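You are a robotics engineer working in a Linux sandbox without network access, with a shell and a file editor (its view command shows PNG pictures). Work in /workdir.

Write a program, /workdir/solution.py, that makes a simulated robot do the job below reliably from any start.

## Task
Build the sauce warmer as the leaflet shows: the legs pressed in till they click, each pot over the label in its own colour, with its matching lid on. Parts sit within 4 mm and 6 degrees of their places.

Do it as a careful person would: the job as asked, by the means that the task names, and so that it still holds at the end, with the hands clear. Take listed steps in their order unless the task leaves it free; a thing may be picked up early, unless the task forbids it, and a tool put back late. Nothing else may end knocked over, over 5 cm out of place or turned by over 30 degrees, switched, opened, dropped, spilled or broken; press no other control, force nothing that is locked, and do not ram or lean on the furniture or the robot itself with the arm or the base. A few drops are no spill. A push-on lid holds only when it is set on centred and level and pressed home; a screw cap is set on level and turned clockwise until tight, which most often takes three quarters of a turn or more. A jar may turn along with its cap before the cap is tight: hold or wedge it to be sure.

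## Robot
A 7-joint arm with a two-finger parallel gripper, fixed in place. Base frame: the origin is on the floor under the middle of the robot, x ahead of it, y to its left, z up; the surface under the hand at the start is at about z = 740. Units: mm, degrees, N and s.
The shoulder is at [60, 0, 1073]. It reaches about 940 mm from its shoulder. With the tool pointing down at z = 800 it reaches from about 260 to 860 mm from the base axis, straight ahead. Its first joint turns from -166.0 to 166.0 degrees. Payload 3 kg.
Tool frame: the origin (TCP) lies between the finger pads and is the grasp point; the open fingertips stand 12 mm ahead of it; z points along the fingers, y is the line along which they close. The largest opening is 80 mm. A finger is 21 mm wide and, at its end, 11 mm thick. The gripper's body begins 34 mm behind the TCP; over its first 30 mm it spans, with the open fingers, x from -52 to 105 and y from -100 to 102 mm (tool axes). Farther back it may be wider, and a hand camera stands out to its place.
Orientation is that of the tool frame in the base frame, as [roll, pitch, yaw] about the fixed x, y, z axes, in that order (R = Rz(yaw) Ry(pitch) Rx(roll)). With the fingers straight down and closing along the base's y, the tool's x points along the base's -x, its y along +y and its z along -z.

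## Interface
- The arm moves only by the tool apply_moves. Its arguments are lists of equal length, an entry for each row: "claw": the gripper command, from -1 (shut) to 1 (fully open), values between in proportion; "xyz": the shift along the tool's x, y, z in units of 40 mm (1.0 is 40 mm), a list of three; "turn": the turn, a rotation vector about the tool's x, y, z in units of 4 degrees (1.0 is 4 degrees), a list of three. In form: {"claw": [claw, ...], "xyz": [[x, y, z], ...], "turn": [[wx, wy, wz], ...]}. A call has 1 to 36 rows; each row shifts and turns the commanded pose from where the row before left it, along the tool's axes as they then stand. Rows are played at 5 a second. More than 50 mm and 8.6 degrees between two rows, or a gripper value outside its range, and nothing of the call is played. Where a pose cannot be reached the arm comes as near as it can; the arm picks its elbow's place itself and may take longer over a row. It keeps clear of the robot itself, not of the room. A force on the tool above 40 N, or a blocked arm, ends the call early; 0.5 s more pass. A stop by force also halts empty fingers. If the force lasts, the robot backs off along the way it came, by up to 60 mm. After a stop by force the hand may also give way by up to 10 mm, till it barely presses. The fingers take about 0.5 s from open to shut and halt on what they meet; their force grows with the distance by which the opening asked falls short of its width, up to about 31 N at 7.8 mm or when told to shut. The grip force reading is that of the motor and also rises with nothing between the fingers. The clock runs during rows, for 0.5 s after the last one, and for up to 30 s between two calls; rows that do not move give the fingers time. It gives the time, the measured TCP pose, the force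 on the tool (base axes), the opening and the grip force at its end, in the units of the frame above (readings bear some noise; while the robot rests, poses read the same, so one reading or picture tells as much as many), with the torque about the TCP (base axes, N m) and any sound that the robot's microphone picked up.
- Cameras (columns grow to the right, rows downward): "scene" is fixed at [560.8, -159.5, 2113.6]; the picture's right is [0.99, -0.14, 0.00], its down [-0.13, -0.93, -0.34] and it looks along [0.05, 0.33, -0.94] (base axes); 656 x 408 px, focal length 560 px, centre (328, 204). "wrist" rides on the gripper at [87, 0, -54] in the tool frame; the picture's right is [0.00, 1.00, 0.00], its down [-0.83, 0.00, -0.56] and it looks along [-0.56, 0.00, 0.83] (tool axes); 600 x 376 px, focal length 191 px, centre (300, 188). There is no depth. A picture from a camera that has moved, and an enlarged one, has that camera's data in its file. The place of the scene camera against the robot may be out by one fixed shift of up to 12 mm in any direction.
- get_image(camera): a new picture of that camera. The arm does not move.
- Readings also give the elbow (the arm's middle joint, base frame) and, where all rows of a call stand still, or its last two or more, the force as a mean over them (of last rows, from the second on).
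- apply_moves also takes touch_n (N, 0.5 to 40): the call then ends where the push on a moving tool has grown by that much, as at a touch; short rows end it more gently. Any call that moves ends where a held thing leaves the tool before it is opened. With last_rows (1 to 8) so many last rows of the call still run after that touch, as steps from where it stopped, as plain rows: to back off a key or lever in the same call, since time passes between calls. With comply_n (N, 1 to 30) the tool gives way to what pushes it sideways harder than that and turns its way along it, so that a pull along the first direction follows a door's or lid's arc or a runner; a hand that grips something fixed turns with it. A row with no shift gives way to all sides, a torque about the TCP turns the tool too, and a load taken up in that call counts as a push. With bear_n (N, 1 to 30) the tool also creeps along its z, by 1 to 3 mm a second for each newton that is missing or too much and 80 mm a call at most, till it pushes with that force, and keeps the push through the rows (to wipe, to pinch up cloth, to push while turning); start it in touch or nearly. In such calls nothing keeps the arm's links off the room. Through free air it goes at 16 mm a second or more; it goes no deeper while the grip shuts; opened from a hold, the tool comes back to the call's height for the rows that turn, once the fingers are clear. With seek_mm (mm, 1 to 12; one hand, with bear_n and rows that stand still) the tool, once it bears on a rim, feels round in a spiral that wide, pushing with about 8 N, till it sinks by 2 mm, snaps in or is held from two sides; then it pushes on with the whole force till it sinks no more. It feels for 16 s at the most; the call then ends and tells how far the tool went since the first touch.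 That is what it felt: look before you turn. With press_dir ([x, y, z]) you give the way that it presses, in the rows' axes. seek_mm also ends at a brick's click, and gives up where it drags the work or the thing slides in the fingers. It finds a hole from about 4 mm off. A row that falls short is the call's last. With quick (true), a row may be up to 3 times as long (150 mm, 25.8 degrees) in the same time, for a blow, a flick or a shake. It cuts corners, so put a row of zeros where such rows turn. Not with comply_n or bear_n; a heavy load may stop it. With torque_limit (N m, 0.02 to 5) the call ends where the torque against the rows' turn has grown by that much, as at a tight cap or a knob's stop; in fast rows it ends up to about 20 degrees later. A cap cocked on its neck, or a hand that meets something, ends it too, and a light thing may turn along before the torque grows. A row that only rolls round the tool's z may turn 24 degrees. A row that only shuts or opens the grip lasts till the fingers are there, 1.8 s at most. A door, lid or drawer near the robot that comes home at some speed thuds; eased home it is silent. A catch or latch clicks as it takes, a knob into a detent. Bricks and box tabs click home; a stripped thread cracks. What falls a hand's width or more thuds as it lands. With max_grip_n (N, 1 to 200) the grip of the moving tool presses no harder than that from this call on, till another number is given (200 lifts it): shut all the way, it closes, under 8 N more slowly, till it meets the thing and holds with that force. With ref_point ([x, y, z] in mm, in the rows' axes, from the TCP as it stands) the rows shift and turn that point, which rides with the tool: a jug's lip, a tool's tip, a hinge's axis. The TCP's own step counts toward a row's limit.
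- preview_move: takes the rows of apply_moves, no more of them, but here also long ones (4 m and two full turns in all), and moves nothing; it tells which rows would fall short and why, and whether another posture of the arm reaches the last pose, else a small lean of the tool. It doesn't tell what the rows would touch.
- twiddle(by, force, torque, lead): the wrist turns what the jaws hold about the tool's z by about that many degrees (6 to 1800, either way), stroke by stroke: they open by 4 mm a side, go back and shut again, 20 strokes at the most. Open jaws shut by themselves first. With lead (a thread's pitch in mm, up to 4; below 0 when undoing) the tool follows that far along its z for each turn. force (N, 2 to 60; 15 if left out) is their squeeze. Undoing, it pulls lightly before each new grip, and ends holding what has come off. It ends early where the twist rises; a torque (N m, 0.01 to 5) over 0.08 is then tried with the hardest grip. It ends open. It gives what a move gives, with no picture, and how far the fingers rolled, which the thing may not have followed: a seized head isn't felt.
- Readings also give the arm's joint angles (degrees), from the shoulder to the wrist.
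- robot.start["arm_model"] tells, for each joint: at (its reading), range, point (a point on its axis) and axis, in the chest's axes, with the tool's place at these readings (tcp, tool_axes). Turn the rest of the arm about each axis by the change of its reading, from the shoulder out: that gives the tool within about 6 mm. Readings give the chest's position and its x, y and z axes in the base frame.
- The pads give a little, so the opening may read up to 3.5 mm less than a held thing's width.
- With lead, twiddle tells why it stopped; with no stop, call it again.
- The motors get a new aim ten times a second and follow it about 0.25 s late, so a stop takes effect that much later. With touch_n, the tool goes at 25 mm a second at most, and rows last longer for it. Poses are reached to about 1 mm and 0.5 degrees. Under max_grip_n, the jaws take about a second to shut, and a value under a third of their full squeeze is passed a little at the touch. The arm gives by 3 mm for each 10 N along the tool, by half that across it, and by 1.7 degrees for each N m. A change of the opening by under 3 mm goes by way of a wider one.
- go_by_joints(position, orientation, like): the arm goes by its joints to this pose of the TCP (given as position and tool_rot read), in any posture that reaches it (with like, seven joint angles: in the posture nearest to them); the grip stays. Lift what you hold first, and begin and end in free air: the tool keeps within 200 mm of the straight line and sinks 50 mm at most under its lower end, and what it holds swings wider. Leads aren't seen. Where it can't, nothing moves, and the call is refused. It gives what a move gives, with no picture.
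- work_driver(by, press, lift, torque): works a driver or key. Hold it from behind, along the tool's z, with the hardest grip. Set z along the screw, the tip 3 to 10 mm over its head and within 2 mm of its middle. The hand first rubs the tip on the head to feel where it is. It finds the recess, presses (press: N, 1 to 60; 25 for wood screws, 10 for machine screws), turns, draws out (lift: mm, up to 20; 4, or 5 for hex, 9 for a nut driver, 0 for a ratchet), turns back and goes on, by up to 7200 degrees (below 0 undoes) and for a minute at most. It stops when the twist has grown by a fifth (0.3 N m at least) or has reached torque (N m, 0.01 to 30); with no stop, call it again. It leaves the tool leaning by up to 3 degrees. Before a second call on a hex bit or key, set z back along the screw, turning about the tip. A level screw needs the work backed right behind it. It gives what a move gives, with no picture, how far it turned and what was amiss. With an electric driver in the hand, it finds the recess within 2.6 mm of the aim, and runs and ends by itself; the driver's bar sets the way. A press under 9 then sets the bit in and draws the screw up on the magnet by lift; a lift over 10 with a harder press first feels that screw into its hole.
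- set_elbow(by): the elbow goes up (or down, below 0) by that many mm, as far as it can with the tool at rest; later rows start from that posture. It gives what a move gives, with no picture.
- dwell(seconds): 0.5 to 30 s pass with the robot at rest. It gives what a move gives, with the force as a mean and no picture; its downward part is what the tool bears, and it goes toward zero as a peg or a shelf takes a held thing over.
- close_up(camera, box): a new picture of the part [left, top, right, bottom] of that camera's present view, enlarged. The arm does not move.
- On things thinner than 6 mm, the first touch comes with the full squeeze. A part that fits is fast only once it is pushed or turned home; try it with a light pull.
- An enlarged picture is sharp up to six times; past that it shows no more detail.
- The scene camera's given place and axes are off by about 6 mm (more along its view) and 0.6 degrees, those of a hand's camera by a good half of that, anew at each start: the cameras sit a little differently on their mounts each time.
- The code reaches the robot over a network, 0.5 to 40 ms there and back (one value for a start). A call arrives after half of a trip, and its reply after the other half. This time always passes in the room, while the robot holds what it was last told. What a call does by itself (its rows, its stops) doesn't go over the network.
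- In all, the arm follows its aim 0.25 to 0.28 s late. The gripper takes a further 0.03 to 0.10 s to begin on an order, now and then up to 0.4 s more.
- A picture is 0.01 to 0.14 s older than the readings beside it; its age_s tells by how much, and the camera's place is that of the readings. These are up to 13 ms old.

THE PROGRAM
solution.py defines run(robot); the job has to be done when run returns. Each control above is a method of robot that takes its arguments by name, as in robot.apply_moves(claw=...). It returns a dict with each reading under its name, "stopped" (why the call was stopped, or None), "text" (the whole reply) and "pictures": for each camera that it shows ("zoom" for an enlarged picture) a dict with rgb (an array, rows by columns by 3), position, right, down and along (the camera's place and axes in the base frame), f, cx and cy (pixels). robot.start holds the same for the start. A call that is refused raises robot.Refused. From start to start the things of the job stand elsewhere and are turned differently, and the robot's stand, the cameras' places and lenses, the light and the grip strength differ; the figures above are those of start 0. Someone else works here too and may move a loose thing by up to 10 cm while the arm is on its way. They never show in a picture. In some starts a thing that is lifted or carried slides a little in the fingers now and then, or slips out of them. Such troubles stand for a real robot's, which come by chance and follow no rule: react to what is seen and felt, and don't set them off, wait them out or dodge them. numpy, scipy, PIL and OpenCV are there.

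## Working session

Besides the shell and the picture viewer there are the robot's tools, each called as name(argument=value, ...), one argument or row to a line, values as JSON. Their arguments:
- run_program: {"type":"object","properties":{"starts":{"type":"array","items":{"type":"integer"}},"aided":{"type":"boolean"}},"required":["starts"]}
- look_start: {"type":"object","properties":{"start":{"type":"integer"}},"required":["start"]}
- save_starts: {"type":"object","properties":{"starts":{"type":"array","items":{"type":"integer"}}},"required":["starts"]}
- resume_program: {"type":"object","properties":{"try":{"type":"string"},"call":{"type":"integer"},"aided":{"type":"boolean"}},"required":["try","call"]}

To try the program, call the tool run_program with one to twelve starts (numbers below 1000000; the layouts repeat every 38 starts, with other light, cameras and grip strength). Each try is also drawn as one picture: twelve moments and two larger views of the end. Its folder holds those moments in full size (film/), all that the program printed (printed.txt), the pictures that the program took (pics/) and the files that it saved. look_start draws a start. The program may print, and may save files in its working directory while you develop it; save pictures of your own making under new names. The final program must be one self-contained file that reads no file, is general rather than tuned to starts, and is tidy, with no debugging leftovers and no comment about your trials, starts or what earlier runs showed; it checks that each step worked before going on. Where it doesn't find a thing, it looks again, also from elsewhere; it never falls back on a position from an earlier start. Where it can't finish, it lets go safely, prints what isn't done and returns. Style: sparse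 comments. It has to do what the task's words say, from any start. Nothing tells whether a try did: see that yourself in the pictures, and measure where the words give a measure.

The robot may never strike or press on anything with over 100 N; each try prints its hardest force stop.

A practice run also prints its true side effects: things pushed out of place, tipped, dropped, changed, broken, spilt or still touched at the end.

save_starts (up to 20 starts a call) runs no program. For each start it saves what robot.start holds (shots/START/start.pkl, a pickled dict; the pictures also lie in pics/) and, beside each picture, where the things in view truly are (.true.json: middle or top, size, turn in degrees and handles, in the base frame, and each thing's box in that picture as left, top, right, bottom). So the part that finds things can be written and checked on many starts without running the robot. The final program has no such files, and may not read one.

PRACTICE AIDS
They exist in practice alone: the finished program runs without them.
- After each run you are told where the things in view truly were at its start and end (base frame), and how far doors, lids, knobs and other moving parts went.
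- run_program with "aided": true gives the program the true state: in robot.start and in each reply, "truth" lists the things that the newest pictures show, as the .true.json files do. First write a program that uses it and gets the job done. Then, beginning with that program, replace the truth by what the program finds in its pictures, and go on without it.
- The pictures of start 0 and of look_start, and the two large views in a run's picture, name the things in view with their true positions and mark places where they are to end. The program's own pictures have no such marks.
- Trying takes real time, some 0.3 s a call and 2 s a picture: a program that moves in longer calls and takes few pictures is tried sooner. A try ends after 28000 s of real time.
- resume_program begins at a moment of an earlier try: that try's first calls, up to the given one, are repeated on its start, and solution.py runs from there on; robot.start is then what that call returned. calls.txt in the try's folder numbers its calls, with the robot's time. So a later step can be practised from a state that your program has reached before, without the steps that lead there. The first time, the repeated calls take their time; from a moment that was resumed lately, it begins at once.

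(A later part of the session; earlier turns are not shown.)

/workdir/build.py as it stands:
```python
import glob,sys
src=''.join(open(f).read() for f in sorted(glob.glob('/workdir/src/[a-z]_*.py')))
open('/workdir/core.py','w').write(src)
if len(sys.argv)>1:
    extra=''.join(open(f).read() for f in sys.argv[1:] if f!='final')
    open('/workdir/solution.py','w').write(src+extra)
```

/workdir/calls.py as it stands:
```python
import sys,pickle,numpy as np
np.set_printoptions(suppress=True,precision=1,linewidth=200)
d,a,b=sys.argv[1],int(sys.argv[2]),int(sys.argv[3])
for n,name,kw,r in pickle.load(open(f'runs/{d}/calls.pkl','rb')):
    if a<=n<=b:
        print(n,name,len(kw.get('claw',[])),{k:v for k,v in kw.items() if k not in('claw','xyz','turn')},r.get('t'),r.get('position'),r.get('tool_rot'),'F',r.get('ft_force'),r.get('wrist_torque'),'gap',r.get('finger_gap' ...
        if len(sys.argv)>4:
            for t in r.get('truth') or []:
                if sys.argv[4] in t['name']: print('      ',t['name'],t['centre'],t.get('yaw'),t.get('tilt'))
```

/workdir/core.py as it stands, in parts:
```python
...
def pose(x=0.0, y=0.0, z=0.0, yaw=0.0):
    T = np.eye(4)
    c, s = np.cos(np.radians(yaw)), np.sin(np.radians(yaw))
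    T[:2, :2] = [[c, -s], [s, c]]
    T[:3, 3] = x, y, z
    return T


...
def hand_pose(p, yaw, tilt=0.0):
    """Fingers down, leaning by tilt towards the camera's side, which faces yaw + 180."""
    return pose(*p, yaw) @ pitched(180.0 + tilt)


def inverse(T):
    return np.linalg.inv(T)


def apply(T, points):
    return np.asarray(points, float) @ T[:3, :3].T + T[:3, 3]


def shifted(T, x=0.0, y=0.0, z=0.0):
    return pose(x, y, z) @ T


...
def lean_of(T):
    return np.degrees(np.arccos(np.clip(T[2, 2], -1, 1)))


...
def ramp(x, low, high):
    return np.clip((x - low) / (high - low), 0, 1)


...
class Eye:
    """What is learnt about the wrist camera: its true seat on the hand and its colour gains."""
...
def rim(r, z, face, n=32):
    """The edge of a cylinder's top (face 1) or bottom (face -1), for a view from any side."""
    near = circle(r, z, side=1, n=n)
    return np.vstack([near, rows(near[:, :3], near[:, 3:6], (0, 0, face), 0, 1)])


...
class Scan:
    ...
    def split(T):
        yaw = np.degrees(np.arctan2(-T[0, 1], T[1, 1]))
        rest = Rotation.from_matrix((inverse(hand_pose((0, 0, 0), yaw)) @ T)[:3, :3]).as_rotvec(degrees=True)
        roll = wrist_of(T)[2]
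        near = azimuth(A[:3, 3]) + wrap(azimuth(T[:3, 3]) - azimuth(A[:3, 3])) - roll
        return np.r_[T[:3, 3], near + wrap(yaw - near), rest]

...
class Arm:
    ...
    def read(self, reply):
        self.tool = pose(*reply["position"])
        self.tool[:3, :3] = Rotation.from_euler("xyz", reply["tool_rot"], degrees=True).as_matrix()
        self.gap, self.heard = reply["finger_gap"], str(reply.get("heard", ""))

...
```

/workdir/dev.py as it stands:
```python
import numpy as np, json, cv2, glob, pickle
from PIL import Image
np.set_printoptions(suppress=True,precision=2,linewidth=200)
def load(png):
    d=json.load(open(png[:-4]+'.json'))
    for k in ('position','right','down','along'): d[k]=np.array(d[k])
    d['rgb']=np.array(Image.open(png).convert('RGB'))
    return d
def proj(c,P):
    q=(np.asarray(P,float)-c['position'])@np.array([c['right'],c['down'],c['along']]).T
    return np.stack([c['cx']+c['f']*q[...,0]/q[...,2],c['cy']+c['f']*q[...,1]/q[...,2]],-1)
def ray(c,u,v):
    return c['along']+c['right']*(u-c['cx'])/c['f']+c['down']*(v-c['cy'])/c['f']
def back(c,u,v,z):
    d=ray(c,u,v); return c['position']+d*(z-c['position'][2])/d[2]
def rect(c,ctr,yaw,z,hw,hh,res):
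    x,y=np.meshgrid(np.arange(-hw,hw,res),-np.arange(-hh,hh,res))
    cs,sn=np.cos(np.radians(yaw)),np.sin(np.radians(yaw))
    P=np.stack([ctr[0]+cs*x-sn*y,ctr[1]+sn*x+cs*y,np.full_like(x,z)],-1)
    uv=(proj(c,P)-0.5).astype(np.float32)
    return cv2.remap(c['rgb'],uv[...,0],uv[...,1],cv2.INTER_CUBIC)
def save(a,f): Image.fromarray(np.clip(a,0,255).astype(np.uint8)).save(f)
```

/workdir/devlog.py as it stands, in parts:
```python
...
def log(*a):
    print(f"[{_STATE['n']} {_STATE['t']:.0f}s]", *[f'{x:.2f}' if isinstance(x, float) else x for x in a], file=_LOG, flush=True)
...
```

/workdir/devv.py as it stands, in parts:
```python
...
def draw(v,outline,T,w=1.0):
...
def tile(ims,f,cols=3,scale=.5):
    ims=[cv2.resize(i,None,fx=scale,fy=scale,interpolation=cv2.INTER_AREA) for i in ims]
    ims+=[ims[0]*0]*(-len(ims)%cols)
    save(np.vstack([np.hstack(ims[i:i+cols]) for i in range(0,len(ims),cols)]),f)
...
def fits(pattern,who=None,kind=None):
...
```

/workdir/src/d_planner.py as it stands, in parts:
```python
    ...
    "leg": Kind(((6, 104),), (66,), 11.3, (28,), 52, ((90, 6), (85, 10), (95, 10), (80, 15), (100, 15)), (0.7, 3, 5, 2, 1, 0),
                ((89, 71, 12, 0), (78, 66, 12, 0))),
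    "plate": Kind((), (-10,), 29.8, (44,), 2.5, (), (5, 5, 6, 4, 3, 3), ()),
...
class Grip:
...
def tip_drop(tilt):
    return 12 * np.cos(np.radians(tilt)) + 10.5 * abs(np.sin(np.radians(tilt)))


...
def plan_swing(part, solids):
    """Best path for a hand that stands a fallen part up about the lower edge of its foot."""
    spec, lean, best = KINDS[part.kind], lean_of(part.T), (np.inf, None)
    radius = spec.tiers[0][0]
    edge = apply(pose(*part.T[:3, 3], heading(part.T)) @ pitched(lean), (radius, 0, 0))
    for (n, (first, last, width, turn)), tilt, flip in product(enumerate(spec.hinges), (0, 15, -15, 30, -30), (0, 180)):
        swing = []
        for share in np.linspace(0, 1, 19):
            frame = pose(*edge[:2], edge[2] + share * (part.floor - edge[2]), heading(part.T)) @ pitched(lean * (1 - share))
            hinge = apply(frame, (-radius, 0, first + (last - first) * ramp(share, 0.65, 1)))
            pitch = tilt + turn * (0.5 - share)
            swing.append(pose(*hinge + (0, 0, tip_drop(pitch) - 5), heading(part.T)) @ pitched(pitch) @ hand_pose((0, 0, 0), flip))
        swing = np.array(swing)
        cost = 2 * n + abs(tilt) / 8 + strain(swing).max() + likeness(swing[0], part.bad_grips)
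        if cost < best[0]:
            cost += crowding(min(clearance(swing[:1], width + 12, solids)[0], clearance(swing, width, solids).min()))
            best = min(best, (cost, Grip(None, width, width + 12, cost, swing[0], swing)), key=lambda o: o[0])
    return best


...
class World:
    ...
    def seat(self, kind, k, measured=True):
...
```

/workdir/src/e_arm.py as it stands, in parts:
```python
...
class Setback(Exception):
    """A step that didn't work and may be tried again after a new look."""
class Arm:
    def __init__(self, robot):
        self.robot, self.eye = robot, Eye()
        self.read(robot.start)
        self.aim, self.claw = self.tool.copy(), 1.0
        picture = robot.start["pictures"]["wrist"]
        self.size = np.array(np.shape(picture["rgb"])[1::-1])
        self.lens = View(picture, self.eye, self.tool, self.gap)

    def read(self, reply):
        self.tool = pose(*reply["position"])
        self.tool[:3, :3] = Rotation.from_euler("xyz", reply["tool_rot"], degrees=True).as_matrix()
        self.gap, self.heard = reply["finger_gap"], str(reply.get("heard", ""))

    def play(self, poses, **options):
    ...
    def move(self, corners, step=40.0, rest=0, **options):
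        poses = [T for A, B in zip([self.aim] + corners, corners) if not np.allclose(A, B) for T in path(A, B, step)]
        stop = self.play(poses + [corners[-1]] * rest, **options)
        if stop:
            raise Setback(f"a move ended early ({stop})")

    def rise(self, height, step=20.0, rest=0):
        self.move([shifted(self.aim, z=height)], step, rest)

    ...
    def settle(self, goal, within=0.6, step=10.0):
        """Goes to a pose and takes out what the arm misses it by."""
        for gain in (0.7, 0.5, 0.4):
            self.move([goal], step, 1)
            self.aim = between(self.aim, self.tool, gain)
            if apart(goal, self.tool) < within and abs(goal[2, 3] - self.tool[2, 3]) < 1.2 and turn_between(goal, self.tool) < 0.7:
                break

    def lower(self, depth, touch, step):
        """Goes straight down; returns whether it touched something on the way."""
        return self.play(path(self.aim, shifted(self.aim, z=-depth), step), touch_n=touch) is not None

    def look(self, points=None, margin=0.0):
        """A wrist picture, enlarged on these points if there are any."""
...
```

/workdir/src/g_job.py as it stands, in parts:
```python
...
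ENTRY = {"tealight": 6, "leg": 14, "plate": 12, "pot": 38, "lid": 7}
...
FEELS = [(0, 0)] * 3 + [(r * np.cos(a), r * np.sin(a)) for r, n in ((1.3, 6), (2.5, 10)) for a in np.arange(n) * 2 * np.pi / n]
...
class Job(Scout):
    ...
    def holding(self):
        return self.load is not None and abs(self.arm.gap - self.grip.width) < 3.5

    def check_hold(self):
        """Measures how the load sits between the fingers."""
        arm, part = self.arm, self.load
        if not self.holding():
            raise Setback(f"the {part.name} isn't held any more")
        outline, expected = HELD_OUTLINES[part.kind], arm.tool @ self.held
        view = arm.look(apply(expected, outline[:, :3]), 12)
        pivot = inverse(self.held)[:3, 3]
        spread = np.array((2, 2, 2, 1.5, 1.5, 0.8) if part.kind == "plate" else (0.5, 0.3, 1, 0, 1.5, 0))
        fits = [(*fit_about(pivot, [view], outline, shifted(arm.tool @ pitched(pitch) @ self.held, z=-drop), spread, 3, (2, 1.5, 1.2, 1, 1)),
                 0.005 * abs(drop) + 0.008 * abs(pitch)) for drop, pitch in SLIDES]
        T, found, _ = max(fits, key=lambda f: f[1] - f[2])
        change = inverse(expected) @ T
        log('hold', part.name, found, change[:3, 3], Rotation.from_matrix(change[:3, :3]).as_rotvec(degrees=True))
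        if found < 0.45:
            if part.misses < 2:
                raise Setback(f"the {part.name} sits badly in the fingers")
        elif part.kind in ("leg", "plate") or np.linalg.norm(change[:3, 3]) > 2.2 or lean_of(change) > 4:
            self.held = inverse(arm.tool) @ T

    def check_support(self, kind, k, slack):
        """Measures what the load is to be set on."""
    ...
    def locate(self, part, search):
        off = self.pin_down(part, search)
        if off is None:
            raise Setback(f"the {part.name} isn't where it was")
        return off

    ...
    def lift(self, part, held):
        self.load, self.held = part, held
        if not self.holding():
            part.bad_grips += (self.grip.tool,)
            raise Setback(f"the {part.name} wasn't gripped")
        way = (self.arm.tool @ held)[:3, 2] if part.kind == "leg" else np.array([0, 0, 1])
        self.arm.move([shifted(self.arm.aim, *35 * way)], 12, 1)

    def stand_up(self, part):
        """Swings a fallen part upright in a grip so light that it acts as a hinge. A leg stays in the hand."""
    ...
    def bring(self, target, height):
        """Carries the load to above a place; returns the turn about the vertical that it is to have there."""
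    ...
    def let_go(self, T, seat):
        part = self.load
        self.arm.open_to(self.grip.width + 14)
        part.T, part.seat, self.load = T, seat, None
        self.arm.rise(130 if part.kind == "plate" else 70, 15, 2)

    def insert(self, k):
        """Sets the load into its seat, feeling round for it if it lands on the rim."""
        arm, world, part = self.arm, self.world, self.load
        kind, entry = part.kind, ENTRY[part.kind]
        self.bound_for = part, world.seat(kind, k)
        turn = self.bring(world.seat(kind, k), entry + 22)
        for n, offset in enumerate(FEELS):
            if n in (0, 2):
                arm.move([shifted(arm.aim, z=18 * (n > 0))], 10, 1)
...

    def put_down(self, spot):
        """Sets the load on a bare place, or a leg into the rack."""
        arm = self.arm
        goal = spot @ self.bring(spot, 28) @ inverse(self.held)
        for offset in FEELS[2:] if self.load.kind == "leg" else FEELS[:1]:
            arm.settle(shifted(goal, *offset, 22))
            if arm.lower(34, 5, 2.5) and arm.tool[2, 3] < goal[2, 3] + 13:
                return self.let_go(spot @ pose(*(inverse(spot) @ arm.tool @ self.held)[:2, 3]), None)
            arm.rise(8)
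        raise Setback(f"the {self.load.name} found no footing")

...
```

```bash
cd /workdir; cat t_show.py devv.py; python3 calls.py 027_start40 88 103 leg | cut -c1-220
```

```text
from devv import *
import sys
ims=[]
for spec in sys.argv[1:]:
    d,ns=spec.split(':'); ns=[int(n) for n in ns.split(',')]
    for f in fits('runs/'+d):
        if f['n'] in ns and len(f['V'])==1:
            print(d,f['n'],f['who'],f['name'],round(f['out'][1],2)); ims.append(draw(f['V'][0],f['outline'],f['out'][0]))
tile(ims,'tmp/h.png',3 if len(ims)>4 else 2,.42 if len(ims)>4 else .6)
from dev import load,save,np,glob,json
import core
from core import *
CAM=np.eye(4); CAM[:3]=np.column_stack([[0,1,0],[-.8290,0,-.5592],[-.5592,0,.8290],[87,0,-54]])
def view(f,eye,gap=80):
    d=load(f); G=np.eye(4); G[:3]=np.column_stack([d[k] for k in ("right","down","along","position")])
    return View(d,eye,G@inverse(CAM),gap)
def draw(v,outline,T,w=1.0):
    im=np.clip(v.raw,0,255).astype(np.uint8).copy(); S=2
    im=cv2.resize(im,None,fx=S,fy=S,interpolation=cv2.INTER_CUBIC)
    s=Scan(v,outline,T,w)
    if len(s.points):
        o,wt=s.edges()
        fo=facing(outline,apply(inverse(T),v.camera()[:3,3])); rd=np.array([fo[np.flatnonzero((fo[:,:3]==p).all(1))][:,11].max() for p in s.points])
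        for uv,oo,ww in zip(s.uv+s.across*(rd/(s.across**2).sum(1))[:,None],o,wt):
            cv2.circle(im,tuple(((uv*S-.5)*8).astype(int)),10,(0,255,0) if ww>.5 and abs(oo)<.5 else (255,255,0) if ww>0.05 and abs(oo)<.5 else (255,0,0),-1,cv2.LINE_AA,3)
    return im
def tile(ims,f,cols=3,scale=.5):
    ims=[cv2.resize(i,None,fx=scale,fy=scale,interpolation=cv2.INTER_AREA) for i in ims]
    ims+=[ims[0]*0]*(-len(ims)%cols)
    save(np.vstack([np.hstack(ims[i:i+cols]) for i in range(0,len(ims),cols)]),f)
import pickle
def fits(pattern,who=None,kind=None):
    for d in sorted(glob.glob(pattern)):
        try: F=pickle.load(open(d+'/fits.pkl','rb'))
        except FileNotFoundError: continue
        files=[f for f in sorted(glob.glob(d+'/pics/*.png'),key=lambda f:int(f.split('/')[-1].split('_')[0])) if not f.split('/')[-1].startswith('000_') and 'scene' not in f]
        for f in F:
            if who and f['who']!=who or kind and f['kind']!=kind: continue
            eye=Eye(); eye.mount,eye.gain=f['mount'],f['gain']
            f['V']=[View(load(files[i]),eye,t,g) for i,t,g in f['views']]; f['run']=d; f['files']=[files[i] for i,t,g in f['views']]
            yield f
88 close_up 0 {'camera': 'wrist', 'box': [167, 187, 413, 342]} None None None F None None gap None  
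       warmer leg [257.0, 443.0, 800.0] 129.0 0
       warmer leg [304.0, 481.0, 800.0] 129.0 0
       warmer leg [351.0, 519.0, 800.0] 129.0 0
       warmer leg [397.0, 556.0, 800.0] 129.0 0
       green leg tray [280.0, 558.0, 753.0] -51.0 0
89 apply_moves 3 {'max_grip_n': 200} 126.4 [258.4, 443.0, 825.6] [179.8, -0.2, -116.2] F [-0.7, 1.2, 0.2] [0.02, -0.02, 0.02] gap 11.3  
       warmer leg [258.0, 443.0, 800.0] 129.0 0
       warmer leg [304.0, 481.0, 800.0] 129.0 0
       warmer leg [351.0, 519.0, 800.0] 129.0 0
       warmer leg [397.0, 556.0, 800.0] 129.0 0
       green leg tray [280.0, 558.0, 753.0] -51.0 0
90 apply_moves 4 {} 127.8 [258.3, 444.2, 861.1] [179.8, -0.2, -116.2] F [0.2, -1.0, -1.2] [0.0, 0.0, 0.0] gap 11.3  
       warmer leg [258.0, 444.0, 835.0] 129.0 0
       warmer leg [304.0, 481.0, 800.0] 129.0 0
       warmer leg [351.0, 519.0, 800.0] 129.0 0
       warmer leg [397.0, 556.0, 800.0] 129.0 0
       green leg tray [280.0, 558.0, 753.0] -51.0 0
91 apply_moves 8 {} 129.9 [423.9, 432.5, 861.5] [-179.9, 0.1, -132.3] F [-0.3, -0.1, -1.2] [0.01, 0.01, -0.04] gap 11.3  
       warmer leg [424.0, 433.0, 836.0] 113.0 0
       warmer leg [304.0, 481.0, 800.0] 129.0 0
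       warmer leg [351.0, 519.0, 800.0] 129.0 0
       warmer leg [397.0, 556.0, 800.0] 129.0 0
       green leg tray [280.0, 558.0, 753.0] -51.0 0
92 apply_moves 1 {} 130.6 [423.7, 432.6, 861.6] [-179.9, 0.1, -132.3] F [0.1, -0.1, -0.9] [-0.03, 0.02, 0.0] gap 11.3  
       warmer leg [424.0, 433.0, 836.0] 113.0 0
       warmer leg [304.0, 481.0, 800.0] 129.0 0
       warmer leg [351.0, 519.0, 800.0] 129.0 0
       warmer leg [397.0, 556.0, 800.0] 129.0 0
       green leg tray [280.0, 558.0, 753.0] -51.0 0
93 close_up 0 {'camera': 'wrist', 'box': [120, 150, 452, 358]} None None None F None None gap None  
       warmer leg [424.0, 433.0, 836.0] 113.0 0
       warmer leg [304.0, 481.0, 800.0] 129.0 0
       warmer leg [351.0, 519.0, 800.0] 129.0 0
       warmer leg [397.0, 556.0, 800.0] 129.0 0
       green leg tray [280.0, 558.0, 753.0] -51.0 0
94 get_image 0 {'camera': 'wrist'} None None None F None None gap None  
       warmer leg [424.0, 433.0, 836.0] 113.0 0
       warmer leg [304.0, 481.0, 800.0] 129.0 0
       warmer leg [351.0, 519.0, 800.0] 129.0 0
       warmer leg [397.0, 556.0, 800.0] 129.0 0
       green leg tray [280.0, 558.0, 753.0] -51.0 0
95 apply_moves 3 {} 132.0 [425.1, 433.9, 851.1] [179.9, -3.0, -132.2] F [-0.1, -0.5, -1.2] [-0.02, 0.02, 0.0] gap 11.3  
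       warmer leg [424.0, 433.0, 826.0] 113.0 3
       warmer leg [304.0, 481.0, 800.0] 129.0 0
       warmer leg [351.0, 519.0, 800.0] 129.0 0
       warmer leg [397.0, 556.0, 800.0] 129.0 0
       green leg tray [280.0, 558.0, 753.0] -51.0 0
96 apply_moves 11 {'touch_n': 6} 133.9 [425.0, 433.9, 839.3] [179.9, -3.0, -132.2] F [-0.1, 0.2, 0.0] [0.03, 0.03, 0.0] gap 11.3 stopped in row 7: the force on the tool changed by as much as was asked; the commanded pose
       warmer leg [424.0, 433.0, 814.0] 113.0 3
       warmer leg [304.0, 481.0, 800.0] 129.0 0
       warmer leg [351.0, 519.0, 800.0] 129.0 0
       warmer leg [397.0, 556.0, 800.0] 129.0 0
       green leg tray [280.0, 558.0, 753.0] -51.0 0
97 apply_moves 2 {} 134.8 [425.1, 433.8, 851.2] [179.9, -3.0, -132.3] F [0.1, 0.5, -1.3] [0.0, -0.01, -0.03] gap 11.3  
       warmer leg [424.0, 433.0, 826.0] 113.0 3
       warmer leg [304.0, 481.0, 800.0] 129.0 0
       warmer leg [351.0, 519.0, 800.0] 129.0 0
       warmer leg [397.0, 556.0, 800.0] 129.0 0
       green leg tray [280.0, 558.0, 753.0] -51.0 0
98 apply_moves 2 {} 135.7 [425.2, 433.9, 850.9] [179.9, -3.5, -132.2] F [0.3, 1.1, -1.2] [0.0, -0.01, 0.06] gap 11.3  
       warmer leg [424.0, 433.0, 825.0] 113.0 3
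       warmer leg [304.0, 481.0, 800.0] 129.0 0
       warmer leg [351.0, 519.0, 800.0] 129.0 0
       warmer leg [397.0, 556.0, 800.0] 129.0 0
       green leg tray [280.0, 558.0, 753.0] -51.0 0
99 apply_moves 11 {'touch_n': 6} 137.7 [425.2, 433.7, 839.4] [179.9, -3.6, -132.2] F [0.1, 0.0, 1.2] [0.0, 0.05, -0.03] gap 11.3 stopped in row 7: the force on the tool changed by as much as was asked; the commanded pose
       warmer leg [424.0, 433.0, 814.0] 113.0 3
       warmer leg [304.0, 481.0, 800.0] 129.0 0
       warmer leg [351.0, 519.0, 800.0] 129.0 0
       warmer leg [397.0, 556.0, 800.0] 129.0 0
       green leg tray [280.0, 558.0, 753.0] -51.0 0
100 apply_moves 2 {} 138.6 [425.9, 432.8, 851.1] [179.9, -3.5, -132.3] F [0.6, 0.9, -0.1] [0.0, 0.0, -0.02] gap 11.3  
       warmer leg [425.0, 432.0, 826.0] 113.0 3
       warmer leg [304.0, 481.0, 800.0] 129.0 0
       warmer leg [351.0, 519.0, 800.0] 129.0 0
       warmer leg [397.0, 556.0, 800.0] 129.0 0
       green leg tray [280.0, 558.0, 753.0] -51.0 0
101 apply_moves 3 {} 139.8 [425.9, 432.9, 868.8] [179.9, -3.5, -132.3] F [-1.5, 0.1, -1.1] [-0.04, 0.01, -0.03] gap 11.3  
       warmer leg [425.0, 432.0, 843.0] 113.0 3
       warmer leg [304.0, 481.0, 800.0] 129.0 0
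       warmer leg [351.0, 519.0, 800.0] 129.0 0
       warmer leg [397.0, 556.0, 800.0] 129.0 0
       green leg tray [280.0, 558.0, 753.0] -51.0 0
102 close_up 0 {'camera': 'wrist', 'box': [140, 152, 435, 337]} None None None F None None gap None  
       warmer leg [425.0, 432.0, 843.0] 113.0 3
       warmer leg [304.0, 481.0, 800.0] 129.0 0
       warmer leg [351.0, 519.0, 800.0] 129.0 0
       warmer leg [397.0, 556.0, 800.0] 129.0 0
       green leg tray [280.0, 558.0, 753.0] -51.0 0
103 get_image 0 {'camera': 'wrist'} None None None F None None gap None  
       warmer leg [425.0, 432.0, 843.0] 113.0 3
       warmer leg [304.0, 481.0, 800.0] 129.0 0
       warmer leg [351.0, 519.0, 800.0] 129.0 0
       warmer leg [397.0, 556.0, 800.0] 129.0 0
       green leg tray [280.0, 558.0, 753.0] -51.0 0
```

```bash
cd /workdir; cat > t_hl.py <<'E'
from devv import *
import sys
ims=[]
for spec in sys.argv[1:]:
    d,ns=spec.split(':'); ns=[int(n) for n in ns.split(',')]
    F=[f for f in fits('runs/'+d) if f['n'] in ns and f['who']=='fit_about']
    for n in ns:
        G=[f for f in F if f['n']==n]
        print(d,n,[round(f['out'][1],2) for f in G])
        f=max(G,key=lambda f:f['out'][1]); g=G[0]
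        ims+=[draw(f['V'][0],f['outline'],f['out'][0]),draw(g['V'][0],g['outline'],g['start'])]
tile(ims,'tmp/h.png',2,.6)
E
python3 t_hl.py 027_start40:93,386 027_start43:159
```

```text
bash:  1907 Killed                     python3 t_hl.py 027_start40:93,386 027_start43:159
```

View /workdir/tmp/h.png

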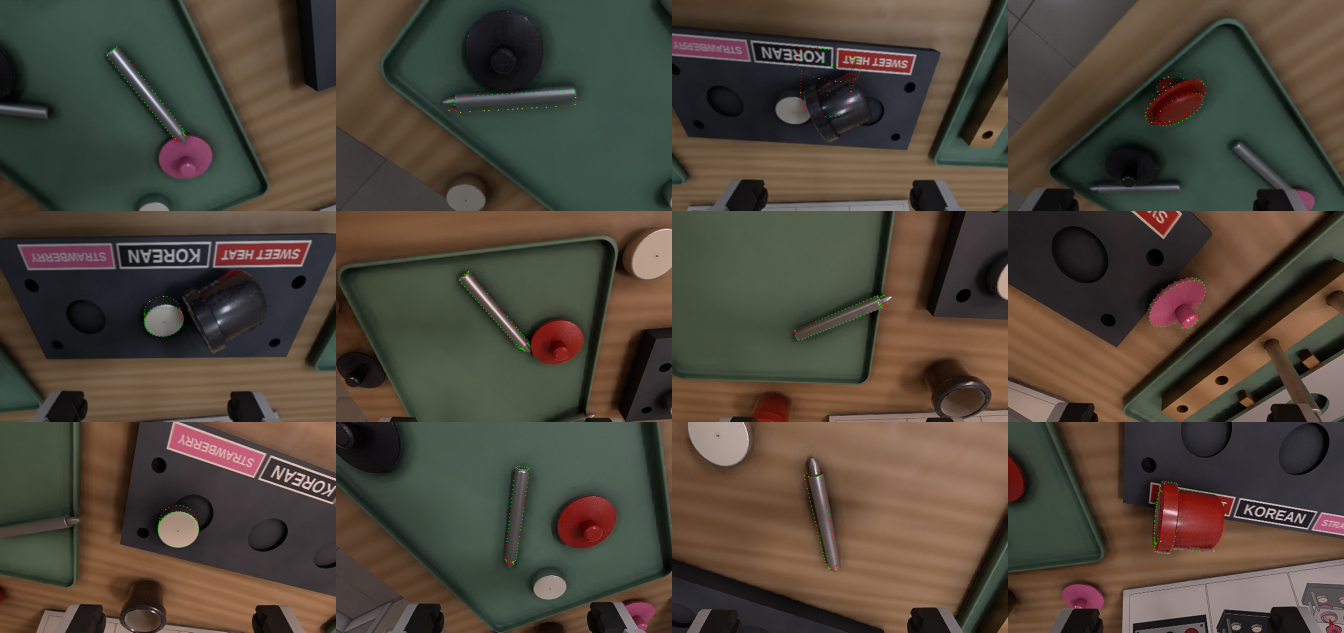

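```bash
cd /workdir; python3 - <<'E'
s=open('devv.py').read()
s=s.replace("def fits(pattern,who=None,kind=None):","def fits(pattern,who=None,kind=None,ns=None):").replace("            if who and f['who']!=who or kind and f['kind']!=kind: continue","            if who and f['who']!=who or kind and f['kind']!=kind or ns and f['n'] not in ns: continue")
open('devv.py','w').write(s)
E
sed -i "s/fits('runs\/'+d)/fits('runs\/'+d,ns=ns)/" t_hl.py t_show.py; python3 t_hl.py 027_start40:93,386 027_start43:159; free -g | head -2; du -sh runs/027*
```

```text
027_start40 93 [0.76, 0.76, 0.74, 0.83, 0.81, 0.6, 0.48, 0.76, 0.65, 0.7]
027_start40 386 [0.53, 0.57, 0.47, 0.43, 0.42, 0.46, 0.38, 0.55, 0.5, 0.69]
027_start43 159 [0.6, 0.65, 0.6, 0.64, 0.6, 0.47, 0.41, 0.6, 0.69, 0.69]
               total        used        free      shared  buff/cache   available
Mem:               3           0           3           0           0           3
114M	runs/027_start37
120M	runs/027_start40
64M	runs/027_start43
```

View /workdir/tmp/h.png

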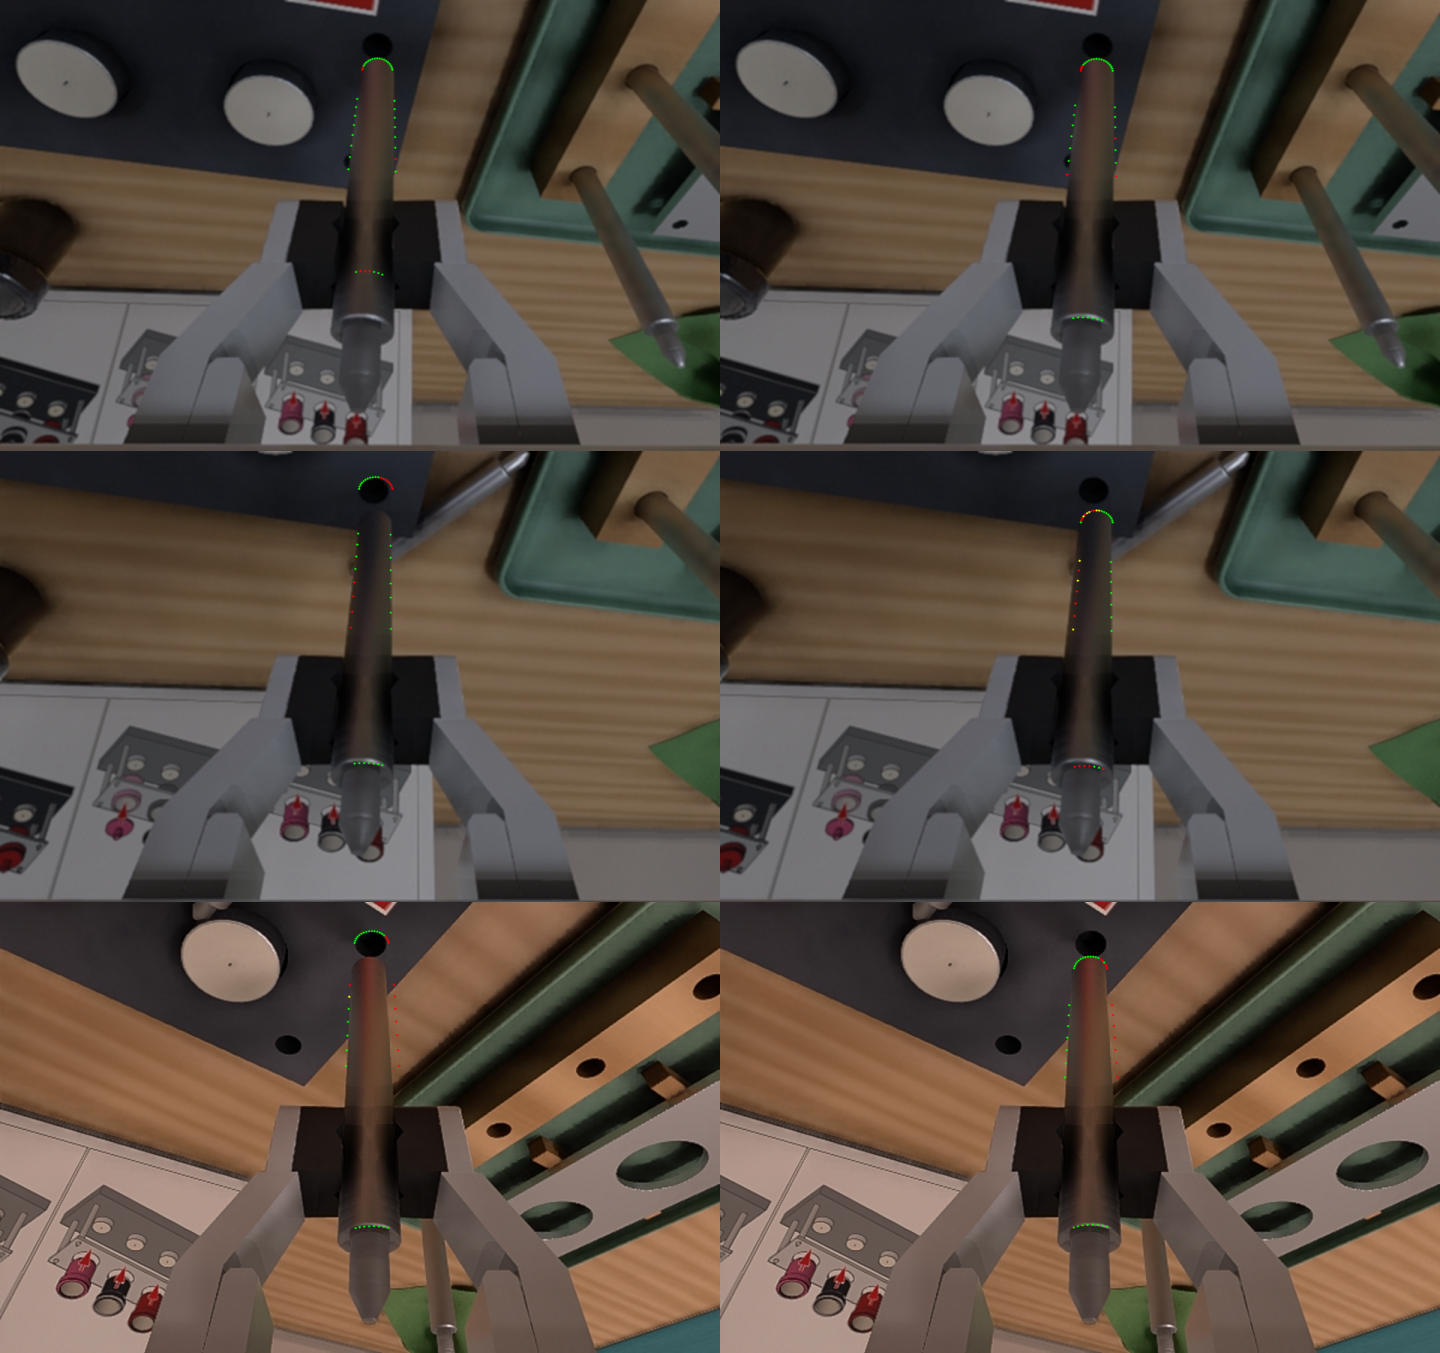

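```bash
cd /workdir; cat > t_slide.py <<'E'
import sys,glob,pickle,numpy as np
from core import *
np.set_printoptions(suppress=True,precision=1,linewidth=200)
for d in sorted(sum([glob.glob('runs/'+p+'*') for p in sys.argv[1:]],[])):
    try: C=pickle.load(open(d+'/calls.pkl','rb'))
    except Exception: continue
    held=None; claw=1; seen=0
    for n,name,kw,r in C:
        if 'position' not in r or not r.get('truth'): continue
        T=pose(*r['position']); T[:3,:3]=Rotation.from_euler('xyz',r['tool_rot'],degrees=True).as_matrix()
        new=kw['claw'][-1] if 'claw' in kw else claw
        P=[t for t in r['truth'] if any(k in t['name'] for k in('tealight','warmer leg','plate','sauce pot','lid'))]
        if new<=-0.99 and claw>-0.99 and P:
            t=min(P,key=lambda t:np.linalg.norm(np.array(t['centre'])-T[:3,3]))
            held=dict(name=t['name'],at=apply(inverse(T),t['centre']),R=T[:3,:3],tilt=t.get('tilt'),t0=r['t'],p0=T[:3,3].copy(),last=r['t']); seen+=1
        elif new>-0.99: held=None
        elif held:
            Q=[t for t in P if t['name']==held['name']]
            if Q:
                t=min(Q,key=lambda t:np.linalg.norm(np.array(t['centre'])-apply(T,held['at']))); at=apply(inverse(T),t['centre'])
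                if np.linalg.norm(at-held['at'])>2.3:
                    print(d[5:],n,held['name'],'moved',at-held['at'],'tilt',held['tilt'],'->',t.get('tilt'),'hand tilt %.0f'%(180-lean_of(T)),'after %.1f..%.1fs'%(held['last']-held['t0'],r['t']-held['t0']),'went',T[:3,3]-held['p0'],'gap',r['finger_gap'],(r['stopped'] or '')[:50],'touch' if 'touch_n' in kw else '')
                    held['at'],held['tilt']=at,t.get('tilt')
                    if np.linalg.norm(at)>80: held=None
            if held: held['last']=r['t']
        claw=new
    print(d[5:],'picks',seen)
E
python3 t_slide.py 014 015 016 017 018 019 020 021 | cut -c1-230
```

```text
014_start38 picks 11
014_start39 picks 0
014_start41 picks 2
014_start42 182 red sauce pot moved [ 0.5  0.3 35.2] tilt 0 -> 0 hand tilt 0 after 0.0..1.9s went [-0.6  0.9 35.2] gap 0.2 stopped in row 4: the held thing left the tool; th 
014_start42 picks 9
014_start43 picks 4
014_start75 picks 11
016_start39 picks 0
016_start48 picks 0
017_start76 picks 3
017_start77 picks 14
017_start78 picks 14
017_start79 156 warmer plate moved [0.6 0.2 6.3] tilt 0 -> 2 hand tilt 0 after 1.4..5.8s went [ 283.6 -309.7  116.4] gap 29.4  
017_start79 picks 15
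017_start80 picks 14
017_start81 picks 14
020_start100 picks 9
020_start107 262 black pot lid moved [ 73.5 -10.8 138.2] tilt 1 -> 0 hand tilt 1 after 1.3..3.5s went [ 32.   83.3 137.4] gap 0.0 stopped in row 8: the held thing left the tool; th 
020_start107 picks 15
020_start114 picks 14
020_start83 picks 14
020_start84 252 red pot lid moved [ 0.7 -0.3 10.7] tilt 0 -> 1 hand tilt 0 after 1.4..4.5s went [-12.3 194.  134.7] gap 14.1  
020_start84 picks 15
020_start91 picks 14
020_start96 121 warmer leg moved [ -5.6 -16.3 121.8] tilt 0 -> 0 hand tilt 0 after 1.4..4.1s went [ 81.2 -59.5 121.7] gap 0.0 stopped in row 8: the held thing left the tool; th 
020_start96 picks 6
020_start97 picks 2
021_start37 32 warmer leg moved [-62.5 -14.  120.3] tilt 0 -> 90 hand tilt 20 after 1.4..5.3s went [ 112.  -373.5   57.5] gap 0.1 stopped in row 14: the held thing left the tool; t 
021_start37 picks 1
```

```bash
cd /workdir; cp -r src tmp/src_v3; python3 - <<'E'
import re
def sub(f,a,b):
    s=open(f).read(); assert a in s,(f,a); open(f,'w').write(s.replace(a,b))
sub('src/e_arm.py','''        self.robot, self.eye = robot, Eye()
''','''        self.robot, self.eye, self.clicks = robot, Eye(), 0
''')
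sub('src/e_arm.py','''        self.gap, self.heard = reply["finger_gap"], str(reply.get("heard", ""))
''','''        self.gap = reply["finger_gap"]
        self.clicks += "snap" in str(reply.get("heard"))
''')
sub('src/d_planner.py','((89, 71, 12, 0), (78, 66, 12, 0))','((88, 84, 12, 0), (76, 72, 12, 0))')
sub('src/d_planner.py','first + (last - first) * ramp(share, 0.65, 1)','first + (last - first) * share')
sub('src/g_job.py','''        self.load, self.held = part, held
        if not self.holding():
            part.bad_grips += (self.grip.tool,)
            raise Setback(f"the {part.name} wasn't gripped")
        way = (self.arm.tool @ held)[:3, 2] if part.kind == "leg" else np.array([0, 0, 1])
        self.arm.move([shifted(self.arm.aim, *35 * way)], 12, 1)
''','''        self.load, self.held = part, held
        if not self.holding():
            part.bad_grips += (self.grip.tool,)
            raise Setback(f"the {part.name} wasn't gripped")
        way = 48 * (self.arm.tool @ held)[:3, 2] if part.kind == "leg" else (0, 0, 35)
        self.arm.move([shifted(self.arm.aim, *way)], 12, 1)
        self.feel_load()
''')
sub('src/g_job.py','''    def check_hold(self):
        """Measures how the load sits between the fingers."""
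        arm, part = self.arm, self.load
        if not self.holding():
            raise Setback(f"the {part.name} isn't held any more")
''','''    def feel_load(self):
        if not self.holding():
            raise Setback(f"the {self.load.name} isn't held any more")

    def check_hold(self):
        """Measures how the load sits between the fingers."""
        arm, part = self.arm, self.load
        self.feel_load()
''')
s=open('src/g_job.py').read()
a=s.index('    def insert(self, k):'); b=s.index('    def put_down(')
s=s[:a]+'''    def set_in(self, goal):
        """Lowers the load by touch and presses it; returns whether it went home. A leg has to click."""
        arm, kind, clicks = self.arm, self.load.kind, self.arm.clicks
        touched = arm.lower(ENTRY[kind] + 12, 6, 2.5)
        log('set', self.load.name, touched, (arm.tool - goal)[:3, 3], arm.clicks > clicks)
        self.feel_load()
        home = touched and arm.tool[2, 3] - goal[2, 3] < 2.5
        if kind == "lid" and home or kind == "leg" and arm.clicks == clicks:
            arm.lower(10, 14, 1.5)
            log('pressed', self.load.name, (arm.tool - goal)[:3, 3], arm.clicks > clicks)
        return arm.clicks > clicks if kind == "leg" else home

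    def insert(self, k):
        """Sets the load into its seat, feeling round for it if it lands on the rim."""
        arm, world, part = self.arm, self.world, self.load
        kind, entry = part.kind, ENTRY[part.kind]
        self.bound_for = part, world.seat(kind, k)
        turn = self.bring(world.seat(kind, k), entry + 28)
        for n, offset in enumerate(FEELS):
            if n in (0, 2, 9):
                arm.move([shifted(arm.aim, z=20 * (n > 0))], 10, 1)
                self.check_hold()
                self.check_support(kind, k, 1.0 * (n == 0))
            goal = world.seat(kind, k) @ turn @ inverse(self.held)
            arm.settle(shifted(goal, *offset, entry + 3))
            log('above', n, (arm.tool - goal)[:3, 3])
            if self.set_in(goal):
                break
            arm.rise(max(goal[2, 3] + entry + 3 - arm.aim[2, 3], entry + 3 if kind == "leg" else 3), 6)
        else:
            raise Setback(f"the {part.name} doesn't go in")
        self.let_go(world.seat(kind, k) @ turn, None)
        if self.locate(part, 4) > 3:
            raise Setback(f"the {part.name} doesn't sit in its place")
        part.seat = k

'''+s[b:]
open('src/g_job.py','w').write(s)
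E
cat > x_hold.py <<'E'

# collects pictures of legs held in known poses
STEPS=STEPS[3:7]; Job.inspect=lambda j:None; Job.clear_round_warmer=lambda j:None
_DATA=[]; _rng=np.random.default_rng()
_gf=grips_for
def grips_for(kind):
    if kind!='leg': yield from _gf(kind); return
    for c,(tilt,tip) in enumerate(_OPT): yield Grip(hand_pose((0,0,tip+tip_drop(tilt)),0,tilt),11.3,28,3.0*c)
_ds=Job.do_step
def _ds2(j,kind,k):
    global _OPT,AWKWARD
    AWKWARD=99
    _OPT=[(_rng.uniform(-28,28)*f,_rng.uniform(58,80)) for f in (1,1,.7,.5,0)] if k%2 else [(0,_rng.uniform(62,84)),(8,66),(15,66),(22,66)]
    _ds(j,kind,k)
Job.do_step=_ds2
def _ch(j):
    a=j.arm; j.feel_load(); V=[]; home=a.aim.copy()
    for d in ((0,0,0),(0,14,0),(0,-14,8),(14,0,8)):
        v=home[:3,:3]@np.array([d[0],d[1],0.]); a.move([shifted(home,v[0],v[1],d[2])],20,2)
        v=a.look(apply(a.tool@j.held,[(0,0,0),(0,0,104)]),22); V.append((v.index,v.tool,v.gap))
    a.move([home],20,1)
    _DATA.append(dict(views=V,held=j.held.copy(),mount=a.eye.mount.copy(),gain=a.eye.gain.copy(),n=_STATE['n'],seat=j.bound_for[1]))
    _pk.dump(_DATA,open('data.pkl','wb'))
Job.check_hold=_ch
E
python3 build.py devlog.py x_hold.py && python3 -c "import solution"; rm -f log.txt
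```

```text
(no output)
```

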